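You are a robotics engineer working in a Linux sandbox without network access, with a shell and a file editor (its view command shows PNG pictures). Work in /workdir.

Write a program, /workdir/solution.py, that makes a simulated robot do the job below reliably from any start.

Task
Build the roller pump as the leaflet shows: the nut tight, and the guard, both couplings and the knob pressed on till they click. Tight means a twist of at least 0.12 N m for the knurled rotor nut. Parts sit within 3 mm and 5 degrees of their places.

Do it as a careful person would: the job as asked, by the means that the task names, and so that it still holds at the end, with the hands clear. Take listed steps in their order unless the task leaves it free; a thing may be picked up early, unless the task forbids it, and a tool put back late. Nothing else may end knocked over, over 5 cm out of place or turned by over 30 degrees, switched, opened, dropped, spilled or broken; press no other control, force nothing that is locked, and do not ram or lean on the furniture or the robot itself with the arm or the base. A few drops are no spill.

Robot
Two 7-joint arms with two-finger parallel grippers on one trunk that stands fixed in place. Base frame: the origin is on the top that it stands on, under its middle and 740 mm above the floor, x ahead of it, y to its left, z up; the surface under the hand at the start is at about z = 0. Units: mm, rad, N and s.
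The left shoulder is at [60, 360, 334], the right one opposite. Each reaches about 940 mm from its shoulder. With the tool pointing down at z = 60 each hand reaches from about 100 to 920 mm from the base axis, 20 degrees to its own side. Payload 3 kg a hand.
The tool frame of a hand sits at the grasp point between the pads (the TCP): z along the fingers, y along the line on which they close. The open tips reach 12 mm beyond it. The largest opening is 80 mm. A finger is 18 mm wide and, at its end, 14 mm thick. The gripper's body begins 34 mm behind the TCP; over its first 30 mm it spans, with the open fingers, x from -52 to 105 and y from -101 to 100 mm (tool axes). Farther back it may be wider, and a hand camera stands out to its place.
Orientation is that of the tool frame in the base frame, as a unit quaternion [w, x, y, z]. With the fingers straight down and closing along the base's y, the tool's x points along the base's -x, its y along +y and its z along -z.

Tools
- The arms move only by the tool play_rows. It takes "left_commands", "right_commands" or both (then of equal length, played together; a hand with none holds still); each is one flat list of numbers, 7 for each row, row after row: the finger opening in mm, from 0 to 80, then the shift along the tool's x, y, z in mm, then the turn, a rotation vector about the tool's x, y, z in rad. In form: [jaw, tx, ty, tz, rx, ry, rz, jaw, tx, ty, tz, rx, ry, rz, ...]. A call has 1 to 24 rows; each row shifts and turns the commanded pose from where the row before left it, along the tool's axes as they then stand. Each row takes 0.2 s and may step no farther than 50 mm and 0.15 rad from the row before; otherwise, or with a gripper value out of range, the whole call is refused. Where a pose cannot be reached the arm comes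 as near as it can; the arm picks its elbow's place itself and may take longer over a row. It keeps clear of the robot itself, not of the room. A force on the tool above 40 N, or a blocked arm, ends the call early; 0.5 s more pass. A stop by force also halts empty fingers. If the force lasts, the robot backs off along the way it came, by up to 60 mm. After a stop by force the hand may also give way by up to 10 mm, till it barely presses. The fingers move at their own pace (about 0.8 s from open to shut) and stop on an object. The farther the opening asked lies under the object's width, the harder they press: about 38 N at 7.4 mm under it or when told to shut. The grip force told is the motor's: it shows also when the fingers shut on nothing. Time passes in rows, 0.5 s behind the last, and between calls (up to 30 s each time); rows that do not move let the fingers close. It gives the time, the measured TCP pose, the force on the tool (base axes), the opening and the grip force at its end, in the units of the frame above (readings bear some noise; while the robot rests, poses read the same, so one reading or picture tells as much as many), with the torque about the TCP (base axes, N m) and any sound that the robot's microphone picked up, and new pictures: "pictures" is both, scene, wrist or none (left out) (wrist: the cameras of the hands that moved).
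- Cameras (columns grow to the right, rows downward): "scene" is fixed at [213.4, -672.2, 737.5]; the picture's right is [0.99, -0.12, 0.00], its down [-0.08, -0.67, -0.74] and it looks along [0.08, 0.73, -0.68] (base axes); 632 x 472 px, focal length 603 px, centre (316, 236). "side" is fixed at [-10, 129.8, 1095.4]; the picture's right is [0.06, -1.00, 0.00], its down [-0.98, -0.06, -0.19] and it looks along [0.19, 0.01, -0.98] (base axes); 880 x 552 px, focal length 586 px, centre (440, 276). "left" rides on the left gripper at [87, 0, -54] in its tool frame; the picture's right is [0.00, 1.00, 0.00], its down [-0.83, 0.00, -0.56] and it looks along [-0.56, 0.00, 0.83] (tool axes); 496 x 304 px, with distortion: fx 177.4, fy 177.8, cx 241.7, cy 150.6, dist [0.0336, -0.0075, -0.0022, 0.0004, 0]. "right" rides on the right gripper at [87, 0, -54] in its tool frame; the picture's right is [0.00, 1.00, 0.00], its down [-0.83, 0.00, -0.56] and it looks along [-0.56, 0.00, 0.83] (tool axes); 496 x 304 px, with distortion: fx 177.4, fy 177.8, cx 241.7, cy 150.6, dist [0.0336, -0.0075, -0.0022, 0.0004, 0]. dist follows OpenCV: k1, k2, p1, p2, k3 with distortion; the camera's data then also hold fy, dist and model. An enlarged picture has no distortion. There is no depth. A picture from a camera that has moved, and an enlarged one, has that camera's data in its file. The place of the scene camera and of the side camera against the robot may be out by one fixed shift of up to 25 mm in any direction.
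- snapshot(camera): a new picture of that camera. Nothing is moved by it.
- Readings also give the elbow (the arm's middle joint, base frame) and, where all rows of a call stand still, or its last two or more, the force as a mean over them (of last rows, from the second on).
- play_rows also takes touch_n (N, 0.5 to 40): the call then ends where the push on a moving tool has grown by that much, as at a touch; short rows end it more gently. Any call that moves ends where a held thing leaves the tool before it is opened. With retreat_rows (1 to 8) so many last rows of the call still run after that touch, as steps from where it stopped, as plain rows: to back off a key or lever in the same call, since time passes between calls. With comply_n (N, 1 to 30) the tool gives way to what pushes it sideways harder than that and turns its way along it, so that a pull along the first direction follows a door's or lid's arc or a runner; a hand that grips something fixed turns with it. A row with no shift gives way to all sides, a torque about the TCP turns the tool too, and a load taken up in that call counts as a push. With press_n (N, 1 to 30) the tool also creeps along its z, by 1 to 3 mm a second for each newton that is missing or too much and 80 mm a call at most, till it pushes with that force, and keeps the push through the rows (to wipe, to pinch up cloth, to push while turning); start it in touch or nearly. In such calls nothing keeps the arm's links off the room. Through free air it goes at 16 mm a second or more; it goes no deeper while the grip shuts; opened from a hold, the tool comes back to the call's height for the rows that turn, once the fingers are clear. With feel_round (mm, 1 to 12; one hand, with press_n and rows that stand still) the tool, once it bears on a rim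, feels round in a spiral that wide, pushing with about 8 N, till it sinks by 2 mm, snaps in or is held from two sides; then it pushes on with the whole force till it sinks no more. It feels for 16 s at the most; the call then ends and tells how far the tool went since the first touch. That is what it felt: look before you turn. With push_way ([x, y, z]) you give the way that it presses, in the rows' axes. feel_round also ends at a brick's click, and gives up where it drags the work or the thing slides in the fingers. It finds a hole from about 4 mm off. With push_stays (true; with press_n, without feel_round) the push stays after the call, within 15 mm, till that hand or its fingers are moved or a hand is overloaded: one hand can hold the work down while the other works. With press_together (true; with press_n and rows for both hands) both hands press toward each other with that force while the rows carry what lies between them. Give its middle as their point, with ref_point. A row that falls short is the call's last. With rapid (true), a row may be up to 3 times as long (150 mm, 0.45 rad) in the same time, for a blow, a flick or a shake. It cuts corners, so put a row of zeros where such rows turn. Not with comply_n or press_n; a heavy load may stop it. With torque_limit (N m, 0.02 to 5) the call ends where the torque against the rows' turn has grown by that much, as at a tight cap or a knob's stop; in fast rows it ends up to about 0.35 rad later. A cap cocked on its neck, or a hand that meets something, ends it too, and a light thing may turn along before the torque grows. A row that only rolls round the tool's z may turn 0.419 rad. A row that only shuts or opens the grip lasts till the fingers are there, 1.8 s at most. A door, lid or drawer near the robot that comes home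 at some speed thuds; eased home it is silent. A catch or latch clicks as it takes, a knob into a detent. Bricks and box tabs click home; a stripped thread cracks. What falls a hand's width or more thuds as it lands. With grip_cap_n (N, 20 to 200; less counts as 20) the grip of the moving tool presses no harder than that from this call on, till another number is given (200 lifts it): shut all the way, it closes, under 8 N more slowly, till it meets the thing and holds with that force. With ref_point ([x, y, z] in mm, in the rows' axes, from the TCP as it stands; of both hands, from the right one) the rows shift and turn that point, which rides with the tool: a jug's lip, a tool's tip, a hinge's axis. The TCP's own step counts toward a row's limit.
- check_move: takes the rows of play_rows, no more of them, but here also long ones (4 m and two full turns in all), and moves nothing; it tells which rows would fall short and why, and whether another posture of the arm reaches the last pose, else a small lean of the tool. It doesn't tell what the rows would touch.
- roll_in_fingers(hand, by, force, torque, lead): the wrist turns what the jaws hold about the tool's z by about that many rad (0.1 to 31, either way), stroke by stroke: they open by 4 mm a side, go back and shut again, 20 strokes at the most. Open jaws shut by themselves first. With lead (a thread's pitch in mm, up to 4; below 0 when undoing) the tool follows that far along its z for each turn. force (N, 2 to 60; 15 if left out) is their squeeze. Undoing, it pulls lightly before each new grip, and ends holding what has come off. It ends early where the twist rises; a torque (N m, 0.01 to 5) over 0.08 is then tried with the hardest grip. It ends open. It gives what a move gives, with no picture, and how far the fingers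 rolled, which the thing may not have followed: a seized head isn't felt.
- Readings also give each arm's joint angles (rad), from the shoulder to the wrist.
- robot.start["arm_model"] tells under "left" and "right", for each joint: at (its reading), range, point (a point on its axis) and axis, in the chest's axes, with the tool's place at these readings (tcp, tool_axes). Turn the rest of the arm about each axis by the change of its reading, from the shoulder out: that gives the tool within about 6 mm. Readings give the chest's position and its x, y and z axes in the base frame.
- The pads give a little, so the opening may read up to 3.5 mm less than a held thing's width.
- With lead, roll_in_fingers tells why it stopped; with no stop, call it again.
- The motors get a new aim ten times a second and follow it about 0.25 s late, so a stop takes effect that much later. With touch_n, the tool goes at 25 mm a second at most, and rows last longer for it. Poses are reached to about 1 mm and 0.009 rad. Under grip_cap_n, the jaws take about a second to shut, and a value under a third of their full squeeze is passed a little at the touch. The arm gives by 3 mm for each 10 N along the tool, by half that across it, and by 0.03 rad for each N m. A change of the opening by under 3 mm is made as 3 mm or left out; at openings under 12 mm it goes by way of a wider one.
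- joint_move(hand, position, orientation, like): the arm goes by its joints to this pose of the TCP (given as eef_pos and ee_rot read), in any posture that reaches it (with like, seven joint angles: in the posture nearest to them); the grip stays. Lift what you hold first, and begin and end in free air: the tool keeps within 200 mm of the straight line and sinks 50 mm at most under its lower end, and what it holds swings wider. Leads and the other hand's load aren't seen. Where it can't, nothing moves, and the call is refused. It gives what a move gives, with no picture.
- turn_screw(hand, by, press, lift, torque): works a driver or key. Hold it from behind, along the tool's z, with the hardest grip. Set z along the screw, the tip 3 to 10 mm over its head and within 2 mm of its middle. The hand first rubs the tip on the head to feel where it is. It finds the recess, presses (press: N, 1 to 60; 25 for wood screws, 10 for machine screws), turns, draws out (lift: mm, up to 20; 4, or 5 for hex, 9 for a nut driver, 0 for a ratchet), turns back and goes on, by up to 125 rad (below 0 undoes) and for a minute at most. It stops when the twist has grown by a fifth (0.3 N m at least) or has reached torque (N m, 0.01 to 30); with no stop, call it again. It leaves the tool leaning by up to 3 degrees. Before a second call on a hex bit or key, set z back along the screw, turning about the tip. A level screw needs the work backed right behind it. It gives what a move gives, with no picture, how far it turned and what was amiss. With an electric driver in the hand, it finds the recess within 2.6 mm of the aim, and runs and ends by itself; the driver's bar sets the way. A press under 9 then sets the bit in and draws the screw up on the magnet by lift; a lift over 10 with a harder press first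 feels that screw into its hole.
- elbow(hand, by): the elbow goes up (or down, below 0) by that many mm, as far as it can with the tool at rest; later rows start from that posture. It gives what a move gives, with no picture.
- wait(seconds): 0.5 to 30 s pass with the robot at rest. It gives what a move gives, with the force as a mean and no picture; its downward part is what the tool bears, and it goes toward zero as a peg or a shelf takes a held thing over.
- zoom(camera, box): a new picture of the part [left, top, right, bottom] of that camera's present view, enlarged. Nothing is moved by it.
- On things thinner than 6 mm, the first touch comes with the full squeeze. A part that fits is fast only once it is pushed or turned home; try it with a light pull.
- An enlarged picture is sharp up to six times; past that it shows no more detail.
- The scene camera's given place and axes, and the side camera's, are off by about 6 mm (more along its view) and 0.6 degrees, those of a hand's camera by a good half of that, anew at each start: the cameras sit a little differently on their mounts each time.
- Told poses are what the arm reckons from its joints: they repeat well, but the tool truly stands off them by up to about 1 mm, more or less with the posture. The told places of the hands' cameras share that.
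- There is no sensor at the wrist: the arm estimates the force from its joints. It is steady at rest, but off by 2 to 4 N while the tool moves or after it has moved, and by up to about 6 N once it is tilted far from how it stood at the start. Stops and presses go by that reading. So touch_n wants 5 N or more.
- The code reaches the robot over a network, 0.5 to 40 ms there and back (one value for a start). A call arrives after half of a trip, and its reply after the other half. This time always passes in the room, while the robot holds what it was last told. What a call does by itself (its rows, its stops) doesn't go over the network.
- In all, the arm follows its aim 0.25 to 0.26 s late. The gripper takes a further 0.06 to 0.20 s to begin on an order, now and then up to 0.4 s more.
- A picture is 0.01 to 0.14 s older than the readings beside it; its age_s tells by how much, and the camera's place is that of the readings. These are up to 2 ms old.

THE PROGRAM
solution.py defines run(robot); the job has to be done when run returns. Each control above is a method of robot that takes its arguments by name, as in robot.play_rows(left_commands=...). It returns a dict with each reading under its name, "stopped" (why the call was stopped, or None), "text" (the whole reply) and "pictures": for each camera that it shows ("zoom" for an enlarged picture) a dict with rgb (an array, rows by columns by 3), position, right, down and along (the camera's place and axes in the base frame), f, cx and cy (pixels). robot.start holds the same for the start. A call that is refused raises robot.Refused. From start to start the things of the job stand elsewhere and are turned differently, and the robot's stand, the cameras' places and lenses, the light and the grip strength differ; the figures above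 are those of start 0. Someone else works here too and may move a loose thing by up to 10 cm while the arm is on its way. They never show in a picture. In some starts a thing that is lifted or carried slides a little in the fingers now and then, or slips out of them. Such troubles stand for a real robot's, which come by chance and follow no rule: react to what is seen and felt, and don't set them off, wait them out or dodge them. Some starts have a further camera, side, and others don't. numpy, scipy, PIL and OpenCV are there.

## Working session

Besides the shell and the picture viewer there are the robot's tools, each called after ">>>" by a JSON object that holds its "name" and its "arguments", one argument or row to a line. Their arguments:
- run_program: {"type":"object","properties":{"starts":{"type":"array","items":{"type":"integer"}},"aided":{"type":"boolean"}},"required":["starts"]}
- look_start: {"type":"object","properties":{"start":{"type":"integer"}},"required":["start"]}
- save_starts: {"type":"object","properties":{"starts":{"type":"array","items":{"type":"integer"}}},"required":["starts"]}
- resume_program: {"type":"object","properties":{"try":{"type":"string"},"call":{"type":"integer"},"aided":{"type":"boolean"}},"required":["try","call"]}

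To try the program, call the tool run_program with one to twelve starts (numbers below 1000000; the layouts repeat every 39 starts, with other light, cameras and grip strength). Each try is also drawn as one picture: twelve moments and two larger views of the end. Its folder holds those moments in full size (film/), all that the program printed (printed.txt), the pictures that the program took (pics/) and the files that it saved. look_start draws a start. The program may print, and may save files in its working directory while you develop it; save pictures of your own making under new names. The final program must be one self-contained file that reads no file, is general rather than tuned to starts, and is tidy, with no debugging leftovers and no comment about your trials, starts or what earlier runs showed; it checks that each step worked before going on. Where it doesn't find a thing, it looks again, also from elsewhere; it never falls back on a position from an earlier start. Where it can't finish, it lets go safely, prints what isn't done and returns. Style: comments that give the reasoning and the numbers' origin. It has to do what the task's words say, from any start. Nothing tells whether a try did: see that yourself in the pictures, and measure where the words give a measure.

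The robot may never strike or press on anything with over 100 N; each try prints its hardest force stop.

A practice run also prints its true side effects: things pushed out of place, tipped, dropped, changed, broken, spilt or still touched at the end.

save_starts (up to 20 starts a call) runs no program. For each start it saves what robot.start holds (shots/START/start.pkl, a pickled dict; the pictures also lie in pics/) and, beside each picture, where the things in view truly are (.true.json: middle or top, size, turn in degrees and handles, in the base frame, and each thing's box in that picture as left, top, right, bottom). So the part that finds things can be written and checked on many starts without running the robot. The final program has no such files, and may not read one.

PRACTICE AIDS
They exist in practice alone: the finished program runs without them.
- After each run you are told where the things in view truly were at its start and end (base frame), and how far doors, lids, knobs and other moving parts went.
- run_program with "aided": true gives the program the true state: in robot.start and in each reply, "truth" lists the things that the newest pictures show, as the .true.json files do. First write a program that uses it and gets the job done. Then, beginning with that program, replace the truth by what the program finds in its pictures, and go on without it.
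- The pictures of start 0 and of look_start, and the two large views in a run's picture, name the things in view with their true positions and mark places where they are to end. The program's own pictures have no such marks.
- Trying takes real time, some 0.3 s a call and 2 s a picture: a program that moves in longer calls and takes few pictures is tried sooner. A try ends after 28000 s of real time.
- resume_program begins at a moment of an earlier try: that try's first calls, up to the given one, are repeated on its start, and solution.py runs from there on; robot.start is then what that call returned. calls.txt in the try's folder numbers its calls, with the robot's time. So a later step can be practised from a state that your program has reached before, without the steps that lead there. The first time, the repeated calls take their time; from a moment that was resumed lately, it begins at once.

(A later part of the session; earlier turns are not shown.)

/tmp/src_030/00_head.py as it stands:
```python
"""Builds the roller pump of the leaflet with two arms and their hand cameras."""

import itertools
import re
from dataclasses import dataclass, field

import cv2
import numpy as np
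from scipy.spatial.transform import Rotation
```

```bash
cd /workdir && d=$(ls -d runs/*_start8 | tail -1); cut -c1-260 $d/log.txt
```

```text
[373s v0] [ 12.54 256.78   7.  ]
[382s v0] -0.90 True [0.127, -1.086, 0.419, 2.44, 0.367, 1.737, -0.51]
[389s v0] -2.10 True [-2.813, -1.384, -0.569, 2.388, -0.63, 2.019, 0.948]
[389s v0] -15 (0.85, 5) 4 6.00 : row 1, 2, 3, 4 (row 1:  body; short by 108.0 mm and 0.332 rad; no clear posture reaches the last pose from here; it does with the tool turned by [0.401, -0.332, 0.0] rad about the base axes)
[390s v0] -15 (1.0, 5) 4 6.20 : row 1, 2, 3, 4 (row 1:  body; short by 149.0 mm and 0.506 rad; no clear posture reaches the last pose from here; it does with the tool turned by [0.401, -0.332, 0.0] rad about the base axes)
[391s v0] -15 (1.0, 0) 4 6.00 : row 1, 2, 3, 4 (row 1:  body; short by 149.0 mm and 0.506 rad; no clear posture reaches the last pose from here)
[392s v0] -15 (1.08, 2) 4 1.60 : row 1, 2, 3, 4 (row 1:  body; short by 170.0 mm and 0.611 rad; no clear posture reaches the last pose from here)
[392s v0] -10 (0.85, 5) 4 6.00 : row 1, 2, 3, 4 (row 1:  body; short by 124.0 mm and 0.367 rad; no clear posture reaches the last pose from here; it does with the tool turned by [0.436, -0.297, 0.0] rad about the base axes)
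[393s v0] -10 (1.0, 5) 4 6.20 : row 1, 2, 3, 4 (row 1:  body; short by 170.0 mm and 0.576 rad; no clear posture reaches the last pose from here; it does with the tool turned by [0.436, -0.297, 0.0] rad about the base axes)
[394s v0] -10 (1.0, 0) 4 6.00 : row 1, 2, 3, 4 (row 1:  body; short by 167.0 mm and 0.576 rad; no clear posture reaches the last pose from here; it does with the tool turned by [0.436, -0.297, 0.0] rad about the base axes)
[395s v0] -10 (1.08, 2) 4 1.60 : row 1, 2, 3, 4 (row 1:  body; short by 187.0 mm and 0.663 rad; no clear posture reaches the last pose from here)
[395s v0] -5 (0.85, 5) 4 6.00 : row 1, 2, 3, 4 (row 1:  body; short by 142.0 mm and 0.419 rad; no clear posture reaches the last pose from here; it does with the tool turned by [0.227, -0.122, 0.0] rad about the base axes)
[396s v0] -5 (1.0, 5) 4 6.20 : row 1, 2, 3, 4 (row 1:  body; short by 180.0 mm and 0.611 rad; no clear posture reaches the last pose from here; it does with the tool turned by [0.227, -0.122, 0.0] rad about the base axes)
[396s v0] -5 (1.0, 0) 4 6.00 : row 1, 2, 3, 4 (row 1:  body; short by 180.0 mm and 0.611 rad; no clear posture reaches the last pose from here; it does with the tool turned by [0.454, -0.262, 0.0] rad about the base axes)
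[397s v0] -5 (1.08, 2) 4 1.60 : row 1, 2, 3, 4 (row 1:  body; short by 196.0 mm and 0.698 rad; no clear posture reaches the last pose from here)
[397s v0] 0 (0.85, 5) 4 6.00 : row 1, 2, 3, 4 (row 1:  body; short by 149.0 mm and 0.454 rad; no clear posture reaches the last pose from here; it does with the tool turned by [0.244, -0.105, 0.0] rad about the base axes)
[398s v0] 0 (1.0, 5) 4 6.20 : row 1, 2, 3, 4 (row 1:  body; short by 183.0 mm and 0.628 rad; another posture of the arm reaches the last pose)
[399s v0] 0 (1.0, 0) 4 6.00 : row 1, 2, 3, 4 (row 1:  body; short by 181.0 mm and 0.611 rad; no clear posture reaches the last pose from here)
[399s v0] 0 (1.08, 2) 4 1.60 : row 1, 2, 3, 4 (row 1:  body; short by 198.0 mm and 0.716 rad; no clear posture reaches the last pose from here)
[400s v0] 5 (0.85, 5) 4 6.00 : row 1, 2, 3, 4 (row 1:  body; short by 151.0 mm and 0.454 rad; no clear posture reaches the last pose from here; it does with the tool turned by [0.244, -0.087, 0.0] rad about the base axes)
[400s v0] 5 (1.0, 5) 4 6.20 : row 1, 2, 3, 4 (row 1:  body; short by 185.0 mm and 0.628 rad; another posture of the arm reaches the last pose)
[401s v0] 5 (1.0, 0) 4 6.00 : row 1, 2, 3, 4 (row 1:  body; short by 183.0 mm and 0.611 rad; no clear posture reaches the last pose from here; it does with the tool turned by [0.244, -0.087, 0.0] rad about the base axes)
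[402s v0] 5 (1.08, 2) 4 1.60 : row 1, 2, 3, 4 (row 1:  body; short by 199.0 mm and 0.716 rad; no clear posture reaches the last pose from here; it does with the tool turned by [0.297, -0.297, -0.332] rad about the base axes)
[402s v0] 10 (0.85, 5) 4 6.00 : row 1, 2, 3, 4 (row 1:  body; short by 150.0 mm and 0.454 rad; no clear posture reaches the last pose from here; it does with the tool turned by [0.14, -0.157, -0.14] rad about the base axes)
[403s v0] 10 (1.0, 5) 4 6.20 : row 1, 2, 3, 4 (row 1:  body; short by 185.0 mm and 0.646 rad; no clear posture reaches the last pose from here; it does with the tool turned by [0.157, -0.14, -0.157] rad about the base axes)
[403s v0] 10 (1.0, 0) 4 6.00 : row 1, 2, 3, 4 (row 1:  body; short by 184.0 mm and 0.628 rad; no clear posture reaches the last pose from here; it does with the tool turned by [0.157, -0.14, -0.157] rad about the base axes)
[403s v0] 10 (1.08, 2) 4 1.60 : row 1, 2, 3, 4 (row 1:  body; short by 200.0 mm and 0.733 rad; no clear posture reaches the last pose from here; it does with the tool turned by [0.157, -0.14, -0.157] rad about the base axes)
```

```bash
cd /workdir && wc -l src/*.py
```

```text
   12 src/00_head.py
   86 src/10_geometry.py
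  159 src/20_shapes.py
   92 src/30_parts.py
  163 src/40_views.py
  170 src/50_finding.py
  228 src/60_arm.py
   80 src/70_planning.py
  203 src/80_bench.py
  108 src/85_grips.py
  231 src/87_handling.py
  181 src/90_fitting.py
   61 src/95_job.py
 1774 total
```

```bash
cd /workdir && cat src/00_head.py src/60_arm.py
```

```text
"""Builds the roller pump of the leaflet with two arms and their hand cameras."""

import contextlib
import itertools
import re
from dataclasses import dataclass

import cv2
import numpy as np
from scipy.spatial.transform import Rotation


# ---------------------------------------------------------------------------------------------
# An arm with its hand and camera
# ---------------------------------------------------------------------------------------------

DOWN = pose(axes=np.diag([-1.0, 1.0, -1.0]))  # fingers down, camera on the robot's side
TOUCH = 8.0  # N: twice what the force reading is off by in a move
NEAR = 420.0  # up to this x, a hand that is high over the table keeps off the leaflets and the wall


def hand_pose(position, yaw=0.0, tilt=0.0):
    """A tool pose: fingers down, turned by yaw, then leaned so that the camera rises."""
    return shift(*position) @ turn(z=yaw) @ DOWN @ turn(y=tilt)


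def picture_axes(picture):
    u, _, v = np.linalg.svd(np.column_stack([picture[k] for k in ("right", "down", "along")]))
    return u @ v


class Camera:
    """A hand camera. `told` is its given pose in the tool frame, `mount` the calibrated one."""

    def __init__(self, picture, tool):
        self.told = inverse(tool) @ pose(picture["position"], picture_axes(picture))
        self.mount = self.told.copy()
        self.matrix = np.array([[picture["f"], 0, picture["cx"]],
                                [0, picture.get("fy", picture["f"]), picture["cy"]], [0, 0, 1]])
        self.distortion = np.array(picture.get("dist", np.zeros(5)), float)
        self.size = np.array(picture["rgb"].shape[1::-1])

    def box_round(self, points):
        """The smallest box of the picture's shape, inside it, round points in the tool frame."""
        local = apply(inverse(self.mount), points)
        local[:, 2] = np.maximum(local[:, 2], norm(local[:, :2]) / 2)  # keep the lens model valid
        pixels = cv2.projectPoints(local, np.zeros(3), np.zeros(3), self.matrix, self.distortion)
        low, high = pixels[0][:, 0].min(0), pixels[0][:, 0].max(0)
        half = self.size / 2 * np.clip(((high - low) / self.size).max(), 1 / 6, 1)  # sharp to 6 x
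        middle = np.clip((low + high) / 2, half, self.size - half)
        return [int(round(edge)) for edge in (*(middle - half), *(middle + half))]


class Arm:
    def __init__(self, robot, side):
        self.robot, self.side, self.outward = robot, side, 1 if side == "left" else -1
        model = robot.start["arm_model"][side]
        self.shoulder = np.add(model["point"][0], robot.start["chest position"])
        # The last joint reads bearing minus yaw, or, in the mirrored arm, the opposite.
        self.wrist_middle = -np.sign(model["axis"][6][2]) * np.mean(model["range"][6])
        self.hold = pose()  # the pose of a carried part in the tool frame
        self.clicked = False  # whether a push fit was heard to click, and not to come off since
        self.note(robot.start)
        self.aim, self.jaw = self.tool, 80.0
        self.camera = Camera(robot.start["pictures"][side], self.tool)

    def note(self, reply):
        self.reply = reply
        w, x, y, z = reply[f"{self.side}_ee_rot"]
        self.tool = pose(reply[f"{self.side}_eef_pos"], Rotation.from_quat([x, y, z, w]).as_matrix())
        self.width = reply[f"{self.side}_gripper_width"]
        self.force = np.array(reply.get(f"{self.side}_mean force", reply[f"{self.side}_force"]))
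        self.joints = reply[f"{self.side}_joint angles"]
        for heard in re.findall("heard:.*", reply.get("text", "")):
            for sound in re.findall("snap|click|pop", heard):
                self.clicked = sound != "pop"

    def rows(self, path, jaw, step, swing):
        """Rows that lead through the poses of the path, in steps of at most so many mm and rad."""
        steps = [inverse(a) @ b for a, b in itertools.pairwise(between(self.aim, path, step, swing))]
        return [[min(jaw, 80), *change[:3, 3], *rotation_vector(change)] for change in steps]

    def commands(self, rows):
        return {f"{self.side}_commands": [float(value) for row in rows for value in row]}

    def play(self, rows, **options):
        """Play rows, 24 to a call; returns why they were stopped, or None."""
        for first in range(0, len(rows), 24):
            self.note(self.robot.play_rows(**self.commands(rows[first:first + 24]),
                                           pictures="none", **options))
            if self.reply["stopped"]:
                break
        return self.reply["stopped"]

    def still(self, count):
        return [[min(self.jaw, 80), 0, 0, 0, 0, 0, 0]] * count

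    def move(self, *path, jaw=None, step=40.0, swing=0.14, rest=0, **options):
        """Go through the poses; returns why the move was stopped, or None."""
        self.jaw = self.jaw if jaw is None else jaw
        stopped = self.play(self.rows(path, self.jaw, step, swing) + self.still(rest), **options)
        # The aim carries over from call to call, unless the arm was stopped or fell short.
        self.aim = self.tool if stopped or not self.is_at(path[-1], 2.5) else path[-1]
        return stopped

    def ease(self, goal, step=4.0):
        """Go gently near things, stopping at a touch; returns whether the move was stopped.

        The drives stop up to 0.7 mm short, and by the same while they keep their direction, so
        the hand aims off by as much as it missed last time.
        """
        return self.move(shift(*self.aim[:3, 3] - self.tool[:3, 3]) @ goal, step=step, swing=0.05,
                         touch_n=TOUCH)

    def set_jaw(self, jaw):
        self.jaw = jaw
        self.play(self.still(1))

    def push(self, force):
        """Push straight down, up to that force or a click; then ease off.

        The arm is a spring of 3 to 6 N a millimetre, so lowering its aim by 1 mm at a time raises
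        the force without the overshoot that press_n has on a hard seat.
        """
        for _ in range(30):
            lower = shift(z=-1) @ self.aim
            stopped = self.play(self.rows([lower], self.jaw, 2, 1) + self.still(3))
            self.aim = self.tool if stopped else lower
            note('    push', self.tool[2, 3], self.aim[2, 3], self.force) if force > 10 else 0  #DEV
            if stopped or self.clicked or self.force[2] > force:
                break
        # Some push is left on, since even a small pull draws a fit off again.
        self.move(shift(z=-0.5) @ self.tool, step=2)

    def feel_for_hole(self):
        """Press lightly and feel round in a small spiral, till the part drops on."""
        self.play(self.still(5), press_n=8, feel_round=2,
                  push_way=[float(value) for value in -self.tool[2, :3]])
        pushed = self.tool
        # The aim is left as far below the tool as the arm gives, 0.3 mm for each newton.
        self.aim = pushed if self.reply["stopped"] else shift(z=-0.3 * self.force[2]) @ pushed
        self.move(pushed)

    def roll(self, angle, torque):
        """Screw on what the fingers hold, by that angle or up to that twist; they end open."""
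        self.note(self.robot.roll_in_fingers(hand=self.side, by=angle, torque=torque, lead=1))
        self.aim, self.jaw = self.tool, self.width

    @property
    def lost_load(self):
        return "left the tool" in (self.reply.get("stopped") or "")

    def is_at(self, goal, within):
        error = inverse(goal) @ self.tool
        return norm(error[:3, 3]) < within and norm(rotation_vector(error)) < within / 60

    def reaches(self, path, jaw=None):
        """Whether the arm can go through these poses, clear of the robot itself."""
        rows = self.rows(path, self.jaw if jaw is None else jaw, 1000, 3)
        try:
            return "fall short" not in self.robot.check_move(**self.commands(rows))["text"]
        except self.robot.Refused:
            return False

    def by_joints(self, goal):
        """Go to a pose with the elbow up and the arm untwisted; returns whether the hand arrived."""
        x, y, z, w = Rotation.from_matrix(goal[:3, :3]).as_quat().tolist()
        _, bearing, twist = self.polar(goal)
        try:
            self.note(self.robot.joint_move(
                hand=self.side, position=goal[:3, 3].tolist(), orientation=[w, x, y, z],
                like=[float(bearing), 0, 0, 2.2, 0, 1.0, float(twist)]))
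        except self.robot.Refused as refusal:
            note('   swing refused', self.side, goal[:3, 3], str(refusal)[:200])  #DEV
            return False
        self.aim = goal if self.is_at(goal, 2.5) else self.tool
        return self.aim is goal

    def swing(self, goal):
        """Rise, then go to a high pose in a fresh posture; returns whether the hand arrived.

        Rows let the upper arm and the forearm roll round by and by, till little is in reach.
        A move by the joints bulges towards the wall, so a wide one goes in two halves.
        """
        risen = shift(z=max(goal[2, 3] - self.aim[2, 3], 0)) @ self.aim
        self.move(risen, shift(x=min(NEAR - risen[0, 3], 0)) @ risen)
        wide = abs(self.polar(goal)[1] - self.polar(self.aim)[1]) > 1
        ahead = hand_pose((NEAR, self.shoulder[1], goal[2, 3]))
        return (not wide or self.by_joints(ahead)) and self.by_joints(goal)

    def polar(self, tool):
        """A tool pose's distance and bearing from the shoulder, and the wrist's turn in it."""
        level = tool[:2, 3] - self.shoulder[:2]
        bearing = np.arctan2(level[1], level[0])
        yaw = np.arctan2(-tool[0, 1], tool[1, 1])
        return norm(level), bearing, self.wrist_middle + wrap(bearing - yaw - self.wrist_middle)

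    def way(self, start, goal, height):
        """Poses that lead to the goal: up, round the shoulder at that height, and down again.

        The hand turns the way that keeps the wrist within its range.
        """
        ends = np.array([[*self.polar(end), max(end[2, 3], height)] for end in (start, goal)])
        _, sweep, twist, _ = ends[1] - ends[0]
        yaw = sweep - twist
        rest = rotation_vector(inverse(turn(z=yaw) @ start) @ goal)
        path = []
        for share in np.linspace(0, 1, 2 + int(max(abs(sweep) / 0.45, abs(yaw) / 1.5))):
            radius, bearing, _, z = ends[0] + share * (ends[1] - ends[0])
            axes = turn(z=share * yaw) @ start @ turn(*share * rest)
            level = self.shoulder[:2] + radius * np.array([np.cos(bearing), np.sin(bearing)])
            level[0] = min(level[0], max(start[0, 3], goal[0, 3], 380))  # short of the leaflet
            path.append(pose((*level, z), axes[:3, :3]))
        return path[int(start[2, 3] >= height):] + [goal] * int(goal[2, 3] < height)

    def look(self, points):
        """An enlarged picture of the region round these points (base frame)."""
        box = self.camera.box_round(apply(inverse(self.tool), points))
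        picture = self.robot.zoom(camera=self.side, box=box)["pictures"]["zoom"]
        # A picture's axes are told ten times as finely as the tool's own.
        tool = pose(self.tool[:3, 3], picture_axes(picture) @ self.camera.told[:3, :3].T)
        view = View(picture, tool, self.camera, [(fingers(self.width), tool)])
        DUMP(self, view, picture)  #DEV
        return view


def fingers(width):
    """The fingers in the tool frame, as far as they hide things from the camera."""
    parts = []
    for side in (-1, 1):
        parts.append(block(9.5, 7.5, -9.5, 12.5, at=(0, side * (width / 2 + 7.3))))
        parts.append(block(12, 12, -38, -9.5, at=(0, side * (width / 2 + 16))))
    return parts


def ball(centre, radius):
    """Six points that stand for a ball, for framing a picture."""
    return np.asarray(centre, float) + radius * np.vstack([np.eye(3), -np.eye(3)])
```

```bash
cd /workdir && cat src/70_planning.py src/80_bench.py src/85_grips.py
```

```text
# ---------------------------------------------------------------------------------------------
# Choosing poses and ways. check_move knows the robot but not the room, so the room is checked
# here, with the hand as a cluster of balls.
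# ---------------------------------------------------------------------------------------------

# Balls as x, y, z (tool frame, jaws shut) and radius. All but the fingers have 2 mm to spare.
FINGER = ([(x, y, z, 4) for x in (-5, 0, 5) for y in (4, 10) for z in (8, 2, -4)]
          + [(0, 14, -16, 12), (0, 17, -29, 12)])
HAND = np.array([*((x, y, z, 22) for x in (-11, 11) for y in np.linspace(-82, 82, 9)
                   for z in (-57, -83)),
                 (92, 0, -62, 22), (62, 0, -80, 20),  # the camera and its bracket
                 (-40, -12, -69, 18), (-40, 12, -69, 18),  # the plug
                 (0, 0, -130, 48), (0, 0, -170, 55), (0, 0, -215, 62), (0, 0, -255, 62)])
SHOULDER_HOUSINGS = [([post(115, 270, 400)], shift(60, y)) for y in (-360, 360)]


def wrists(arm, tools):
    """Where the forearm ends: 207 mm behind the TCP, and 88 mm aside towards the elbow."""
    axes = tools[:, :3, 2]
    behind = tools[:, :3, 3] - 207 * axes
    aside = arm.shoulder + 250 * UP - behind
    aside -= axes * (aside * axes).sum(1, keepdims=True)
    return behind + 88 * aside / norm(aside)[:, None]


def clearance(arm, tools, opening, scene, load=()):
    """For each tool pose, the least gap from the hand and its load (points) to the scene.

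    The opening of the jaws is one for all, or one for each pose.
    """
    tools, finger = np.asarray(tools), np.array(FINGER, float)
    bulk = np.concatenate([apply_each(tools, HAND[:, :3]), wrists(arm, tools)[:, None]], 1)
    radii = np.append(HAND[:, 3], 68)
    # Only fingers and load are meant to come down to the table.
    gaps = [np.minimum(gap(scene, bulk), bulk[..., 2]) - radii,
            gap(scene, apply_each(tools, np.reshape(load, (-1, 3))))]
    apart = np.reshape(opening, (-1, 1, 1)) / 2 * tools[:, None, :3, 1]
    for side in (-1, 1):
        centres = apply_each(tools, finger[:, :3] * [1, side, 1]) + side * apart
        gaps.append(gap(scene, centres) - finger[:, 3])
    return np.hstack(gaps).min(1)


def awkwardness(arm, tools):
    """A guess at how hard each pose is for the arm, to try the likely ones first; 0 is easy."""
    tools = np.asarray(tools)
    # Folded, the arm brings its wrist to 200 mm from the shoulder; stretched, to 720 mm.
    stretch = norm(wrists(arm, tools) - arm.shoulder)
    cost = np.maximum(280 - stretch, 0) / 25 + np.maximum(stretch - 640, 0) / 20
    cost[(stretch < 198) | (stretch > 730)] = np.inf
    twist = np.array([arm.polar(tool)[2] - arm.wrist_middle for tool in tools])
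    cost += 0.04 * twist ** 2 + 6 * np.maximum(np.abs(twist) - 2.4, 0)
    gaps = gap(ROBOT + SHOULDER_HOUSINGS, apply_each(tools, HAND[:, :3])) - HAND[:, 3]
    return cost + np.maximum(40 - gaps.min(1), 0) / 12


def ranked(arm, tools, opening, scene, extra=0.0):
    """(cost, index) of the tool poses that touch nothing and may be in reach, easiest first."""
    costs = awkwardness(arm, tools) + extra
    likely = np.flatnonzero(costs < 25)
    if len(likely) == 0:
        return []
    opening = np.broadcast_to(opening, len(costs))
    gaps = clearance(arm, np.asarray(tools)[likely], opening[likely], scene)
    costs = costs[likely] + 6 / np.maximum(gaps, 1)
    return sorted((cost, index) for cost, index, room in zip(costs, likely, gaps) if room > 1)


def route(arm, start, goal, opening, scene, load=()):
    """The lowest way to the goal that stays clear, or None. Low, a slipped part won't fall far."""
    scene = [*scene, ([block(2000, 2000, 0, 45)], pose())]  # loose things may be anywhere
    wanted = min(14, clearance(arm, [start, goal], opening, scene, load).min() - 1)
    for height in (0, 130, 170, 220, 300, 400):
        path = arm.way(start, goal, height)
        if clearance(arm, between(start, path, 15, 0.15), opening, scene, load).min() > wanted:
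            return path
    return None




# ---------------------------------------------------------------------------------------------
# The bench: both arms, and what is known of the table
# ---------------------------------------------------------------------------------------------

class Unfinished(Exception):
    """The job can't be carried on; the text says why."""


# Places (x, y on the arm's own side) from which a camera looks straight down from 510 mm. The
# first shows the whole work area; the others show what the pump or the fingers hid from there.
LOOKOUTS = [(410, 230), (370, -20), (400, 470), (270, 60)]
HIGH = 420.0  # from here a move by the joints, which may sink by 50 mm, clears the leaflets
PARTS = [rotor, roller, plate, nut, cassette, guard, knob, inlet, outlet]


def parking(arm):
    """A pose out at the arm's side, where the other arm can pass it."""
    return hand_pose((210, arm.outward * 760, HIGH), arm.outward * 1.2)


def looking_down(arm, lookout):
    """The pose at a lookout: the hand leans by as much as the camera is tilted on it."""
    return hand_pose((lookout[0], arm.outward * lookout[1], HIGH), tilt=0.65)


def ready(arm, tool):
    """A high pose, short of the leaflet, from which the arm comes to that one with least turning."""
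    radius, bearing, twist = arm.polar(tool)
    bearing = np.clip(bearing, -1.15, 1.15)
    ahead = NEAR - arm.shoulder[0]
    radius = np.clip(radius, ahead, min(ahead / np.cos(bearing), 550))
    level = arm.shoulder[:2] + radius * np.array([np.cos(bearing), np.sin(bearing)])
    return hand_pose((*level, HIGH), bearing - twist)


class Bench:
    def __init__(self, robot):
        self.robot = robot
        self.arms = [Arm(robot, side) for side in ("left", "right")]
        self.busy = None  # the arm that is at work
        self.fixed = [wall([])]  # and the leaflets, once they have been seen
        self.base = {}  # the base's pose as each arm reckons it; they differ by a millimetre
        self.loose = []  # things on the table
        self.doubted = []  # sightings that a closer look did not bear out
        self.floor = grid(*WORK_AREA, 10, 0)
        self.bare = None  # for each point of that grid, how far round it the table is bare
        self.built = [Thing(base, pose())]  # the pump so far, placed in the base's frame

    def part_of_pump(self, kind):
        return next(thing for thing in self.built if thing.kind is kind)

    def scene(self, arm, *without):
        """All that could be touched or hide something, as a list of (solids, pose)."""
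        scene = list(self.fixed)
        if arm in self.base:
            scene += [(thing.kind.solids, self.base[arm] @ thing.place)
                      for thing in self.built if thing not in without]
        return scene + [(thing.kind.solids, thing.place)
                        for thing in self.loose if thing not in without]

    def table(self, arm):
        """The table's height as this arm reckons it."""
        return self.base[arm][2, 3] - DECK

    def go(self, arm, goal, jaw=None, load=(), may_swing=True):
        """Go through free air, if need be from a fresh posture; returns whether the hand arrived."""
        def free_path():
            path = route(arm, arm.aim, goal, opening, self.scene(arm), load)
            return path if path and arm.reaches(path, opening) else None

        opening = arm.width if jaw is None else max(jaw, arm.width)
        path = free_path() or may_swing and arm.swing(ready(arm, goal)) and free_path()
        # A load goes at 100 mm a second, so that it isn't thrown far if it slips.
        if not path or arm.move(*path, jaw=jaw, step=20 if len(load) else 40, rest=1):
            return False
        # Rows are steps from the aim, which is known only to a degree or so after a stop.
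        return arm.is_at(goal, 2.5) or not arm.move(goal, rest=1) and arm.is_at(goal, 4)

    def use(self, arm):
        """Park the other arm, out of this one's way."""
        self.busy = arm
        for other in self.arms:
            if other is not arm and not (other.is_at(parking(other), 10)
                                         or other.swing(parking(other))):
                self.go(other, parking(other))

    def overlook(self, arm, lookout):
        """Go to a lookout; returns the whole view and four enlarged quarters, or nothing."""
        goal, arm.jaw = looking_down(arm, lookout), 80
        x, y = goal[:2, 3]
        if not (arm.swing(goal) or self.go(arm, goal)):
            return []
        views = [arm.look(ball((x, y, 0), 900))]
        for ahead, aside in itertools.product((120, 420), (y - 170, y + 170)):
            corners = grid((ahead - 160, aside - 200), (ahead + 160, aside + 200), 80, 0)
            views.append(arm.look(corners.reshape(-1, 3)))
        return views

    def survey(self):
        """Find the leaflets and the base, calibrate both cameras on it, then find the parts."""
        TAG[0] = 'survey'  #DEV
        views = [view for arm in self.arms for view in self.overlook(arm, LOOKOUTS[0])]
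        leaflets = find_leaflets(views[::5])
        self.fixed = [wall(leaflets), *((LEAFLET, place) for place in leaflets)]
        views = [view for k, view in enumerate(views) if k % 5]
        for lookout, arm in itertools.product(LOOKOUTS[1:], self.arms):
            found = sightings([base], views, self.fixed + ROBOT)
            if found and found[0].score > 0.55:
                break
            self.use(arm)
            views += self.overlook(arm, lookout)[1:]
        else:
            raise Unfinished("the pump's base was not found")
        self.base = {arm: found[0].place for arm in self.arms}
        for arm in self.arms:
            self.use(arm)
            if not (self.calibrate(arm) or self.calibrate(arm)):
                raise Unfinished(f"the {arm.side} camera could not be calibrated on the base")
        self.take_stock(views)

    def circle(self, arm, middle, radius, count):
        """Views of a place on the pump from all round, the hand leaning this way and that."""
        views = []
        bearing = np.arctan2(*(middle - arm.shoulder)[1::-1])
        choices = list(itertools.product((0, -0.3, 0.3), (-0.3, 0, 0.3, 0.6)))
        for k, twist in enumerate(np.linspace(-2.1, 2.1, count) + arm.wrist_middle):
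            # The place lies 100 mm beyond the finger tips, a little towards the camera.
            tools = [hand_pose(middle, bearing - twist + yaw, tilt) @ shift(-25, 0, -110)
                     for yaw, tilt in choices]
            liking = [abs(yaw) + 3 * abs(tilt - (0.6 if k % 2 else -0.3)) for yaw, tilt in choices]
            if k == 0:
                arm.swing(ready(arm, tools[0]))
            for _, index in ranked(arm, tools, 80, self.scene(arm), liking)[:5]:
                if self.go(arm, tools[index], jaw=80, may_swing=False):
                    views.append(arm.look(ball(middle, radius)))
                    break
        return views

    def calibrate(self, arm):
        """Find how the hand's camera truly sits, from views of the base; returns whether it did.

        An error of the mount turns with the hand while the base stays put, which tells the two
        apart; the leaning views do so for the error along the tool.
        """
        TAG[0] = 'calibrate'  #DEV
        place = self.base[arm]
        views = self.circle(arm, apply(place, (15, 0, 0)), 85, 6)
        if len(views) < 3:
            return False
        offsets = []
        for view in views:
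            # The camera may be 15 mm out. Along its view, that shows only in the ring's size.
            tries = [fit(BASE, slide(BASE, shift(*view.pose[:3, 2] * depth) @ place, view, 16),
                         [view], (5, 5, 5, 0, 0, 0.05), 3) for depth in range(-15, 16, 6)]
            seen = max(tries, key=lambda each: support(BASE, each, [view]))
            offsets += list(seen[:3, 3] - place[:3, 3])
        system = np.vstack([np.hstack([np.eye(3), -view.pose[:3, :3]]) for view in views])
        error = np.linalg.solve(system.T @ system + 0.01 * np.eye(6), system.T @ offsets)
        arm.camera.mount = arm.camera.mount @ shift(*error[3:])
        self.base[arm] = fit(BASE, shift(*error[:3]) @ place, views, (2, 2, 2, 0.003, 0.003, 0.03),
                             2.5, mount_freedom=(2, 2, 2, 0.01, 0.01, 0.01))
        note('calibrated', arm.side, len(views), 'first', error, 'mount', (inverse(arm.camera.told) @ arm.camera.mount)[:3, 3], np.degrees(rotation_vector(inverse(arm.camera.told) @ arm.camera.mount)), 'base', self.base[arm][:3, 3], np.degrees(heading(self.base[arm])), [round(support(BASE, self.base[arm], [view]), 2) for view in views])  #DEV
        return support(BASE, self.base[arm], views) > 0.6

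    def take_stock(self, views):
        """Find the parts that are still to be fitted, and the bare places, in these views."""
        arm, fitted = self.arms[0], [thing.kind for thing in self.built]
        self.loose = []
        scene = self.scene(arm) + ROBOT
        wanted = [kind for kind in PARTS if fitted.count(kind) < (len(PINS) if kind is roller else 1)]
        self.loose = sightings(wanted, views, scene)
        wood = np.zeros(self.floor.shape[:2], bool)
        for view in views:
            seen = shows(view, self.floor.reshape(-1, 3), scene).reshape(wood.shape)
            wood |= seen & (view.sample(colours(view, scene)["not wood"], view.project(self.floor)) == 0)
        self.bare = 10 * cv2.distanceTransform(np.pad(np.uint8(wood), 1), cv2.DIST_L2, 5)[1:-1, 1:-1]
        note('loose', *[f'{t.kind.name[:3]}{t.middle[0]:.0f},{t.middle[1]:.0f}' + ('L' if t.lying else 'U' if lean(t.place) > 2 else '') + f':{t.score:.2f}' for t in self.loose])  #DEV

    def doubts(self, thing):
        """How often this sighting has already come to nothing."""
        return sum(other.kind is thing.kind and norm(other.middle - thing.middle) < 10
                   for other in self.doubted)

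    def seek(self, kind):
        """The likeliest loose part of a kind. While there is none or a doubtful one, look again."""
        def best():
            return max((thing for thing in self.loose if thing.kind is kind),
                       key=lambda thing: thing.score * 0.5 ** self.doubts(thing), default=None)

        views = []
        for lookout in LOOKOUTS:
            if best() and not self.doubts(best()):
                break
            TAG[0] = 'seek'  #DEV
            for arm in self.arms:
                self.use(arm)
                views += self.overlook(arm, lookout)[1:]
            self.take_stock(views)
        if not best():
            raise Unfinished(f"no {kind.name} was found")
        return best()


# ---------------------------------------------------------------------------------------------
# Grips
# ---------------------------------------------------------------------------------------------

ROUND = np.arange(24) * WHOLE / 24
SQUARE, EITHER_WAY = ROUND[::6], ROUND[::12]
SPARE = 12.0  # the jaws come this much wider than the part
RELEASE = 4.0  # and let go this much wider, since there is little room on the pump

# A stance is the hand's tilt, and how far it hangs back so that only the pads' tips take the part.
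UPRIGHT = [(0, 0)]
LEANING = [(tilt, 0) for tilt in (-0.45, -0.25, 0, 0.3, 0.55, 0.7, 0.85)]  # then it meets the table
REACHING = [(-0.45, 6), (0.85, 5), (0.85, 10), (1.0, 0), (1.0, 5), (1.0, 10)]


@dataclass
class Pinch:
    """Two opposite faces of a part that the pads can take."""
    width: float
    span: tuple  # the heights between which the pads may lie
    yaws: np.ndarray  # the hand's turns against the part
    at: tuple = (0, 0)
    cost: float = 0.0


PINCHES = {
    rotor: [Pinch(13.8, (10, 26), SQUARE), Pinch(48, (1.4, 8), SQUARE, cost=1)],
    roller: [Pinch(20, (3, 15), ROUND)],
    plate: [Pinch(48, (1.4, 6.6), SQUARE)],
    nut: [Pinch(24, (3, 14), ROUND)],
    # By the block, either way across, or by the wall above the hose.
    cassette: [Pinch(52, (24, 39), EITHER_WAY, (60, 0)),
               Pinch(32, (29, 39), EITHER_WAY + QUARTER, (58, 0), 1),
               *(Pinch(6, (29, 39), EITHER_WAY + QUARTER + a, 45 * np.array([np.cos(a), np.sin(a)]), 3)
                 for a in ROUND[4:21:2])],
    guard: [Pinch(36, (10, 23), ROUND)],
    knob: [Pinch(26, (3, 15), ROUND)],
    # Leaning pads reach 13 mm below their middle, so they take a coupling by its body's top.
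    inlet: [Pinch(17, (3, 22), ROUND)],
    outlet: [Pinch(17, (3, 22), ROUND)]}


@dataclass(eq=False)
class Grip:
    """A tool pose in the frame of a part, the part's width there, and how little it is liked."""
    tool: np.ndarray
    width: float
    cost: float
    rough: bool = False  # the pads meet no faces, so the part turns as they close

    def holds(self, arm):
        """Whether the jaws stand at the part's width, less the millimetre that the pads give."""
        return (5 if self.rough else self.width - 3.5) < arm.width < self.width + 1.5


def grip_pose(point, yaw, stance):
    """The tool pose that has the pads over the point, and their lowest corner level with it.

    A pad is taken as a square of 18 mm, with its middle 3 mm beyond the TCP.
    """
    tilt, back = stance
    rise = 9 * (np.cos(tilt) + abs(np.sin(tilt))) + 25 * max(tilt - 0.85, 0)
    return (upright(*point, yaw) @ shift(np.copysign(back, tilt), 0, rise)
            @ hand_pose((0, 0, 0), 0, tilt) @ shift(z=-3))


def stance_cost(stance):
    return abs(stance[0]) + 2 * (stance in REACHING) + stance[1] / 5


def lowest_grip(thing):
    """The height down to which the pads may come: just clear of what the thing rests on."""
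    return apply(thing.place, thing.kind.hull)[:, 2].min() - SKIN + 1.4


def grips_for(thing, stances):
    """All ways to take the thing by two faces as it rests, with the jaws level."""
    grips, lowest = [], lowest_grip(thing)
    for pinch in PINCHES[thing.kind]:
        ends = apply(thing.place, [(*pinch.at, z) for z in pinch.span])
        point = *ends.mean(0)[:2], max(ends[:, 2].min() - 9 * thing.lying, lowest)
        for yaw, stance in itertools.product(pinch.yaws, stances):
            x, y, z = (thing.place @ turn(z=yaw))[:3, 1]
            if abs(z) < 0.1:
                tool = inverse(thing.place) @ grip_pose(point, np.arctan2(-x, y), stance)
                grips.append(Grip(tool, pinch.width, pinch.cost + stance_cost(stance)))
    return grips


def rough_grips(thing, stances):
    """Ways to take the whole thing between the jaws, from any side."""
    grips, hull = [], apply(thing.place, thing.kind.hull)
    for yaw in ROUND:
        seen = apply(turn(z=-yaw), hull)
        low, high = seen.min(0), seen.max(0)
        point = *apply(turn(z=yaw), (low + high) / 2)[:2], lowest_grip(thing)
        width = high[1] - low[1] + 2 * SKIN
        if width + SPARE <= 80:
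            grips += [Grip(inverse(thing.place) @ grip_pose(point, yaw, stance), width,
                           3 + stance_cost(stance), rough=True) for stance in stances]
    return grips


def hover(tool):
    """Where the camera has a clear view of what the fingers would take at this pose."""
    return shift(z=35) @ tool @ shift(z=-45)
```

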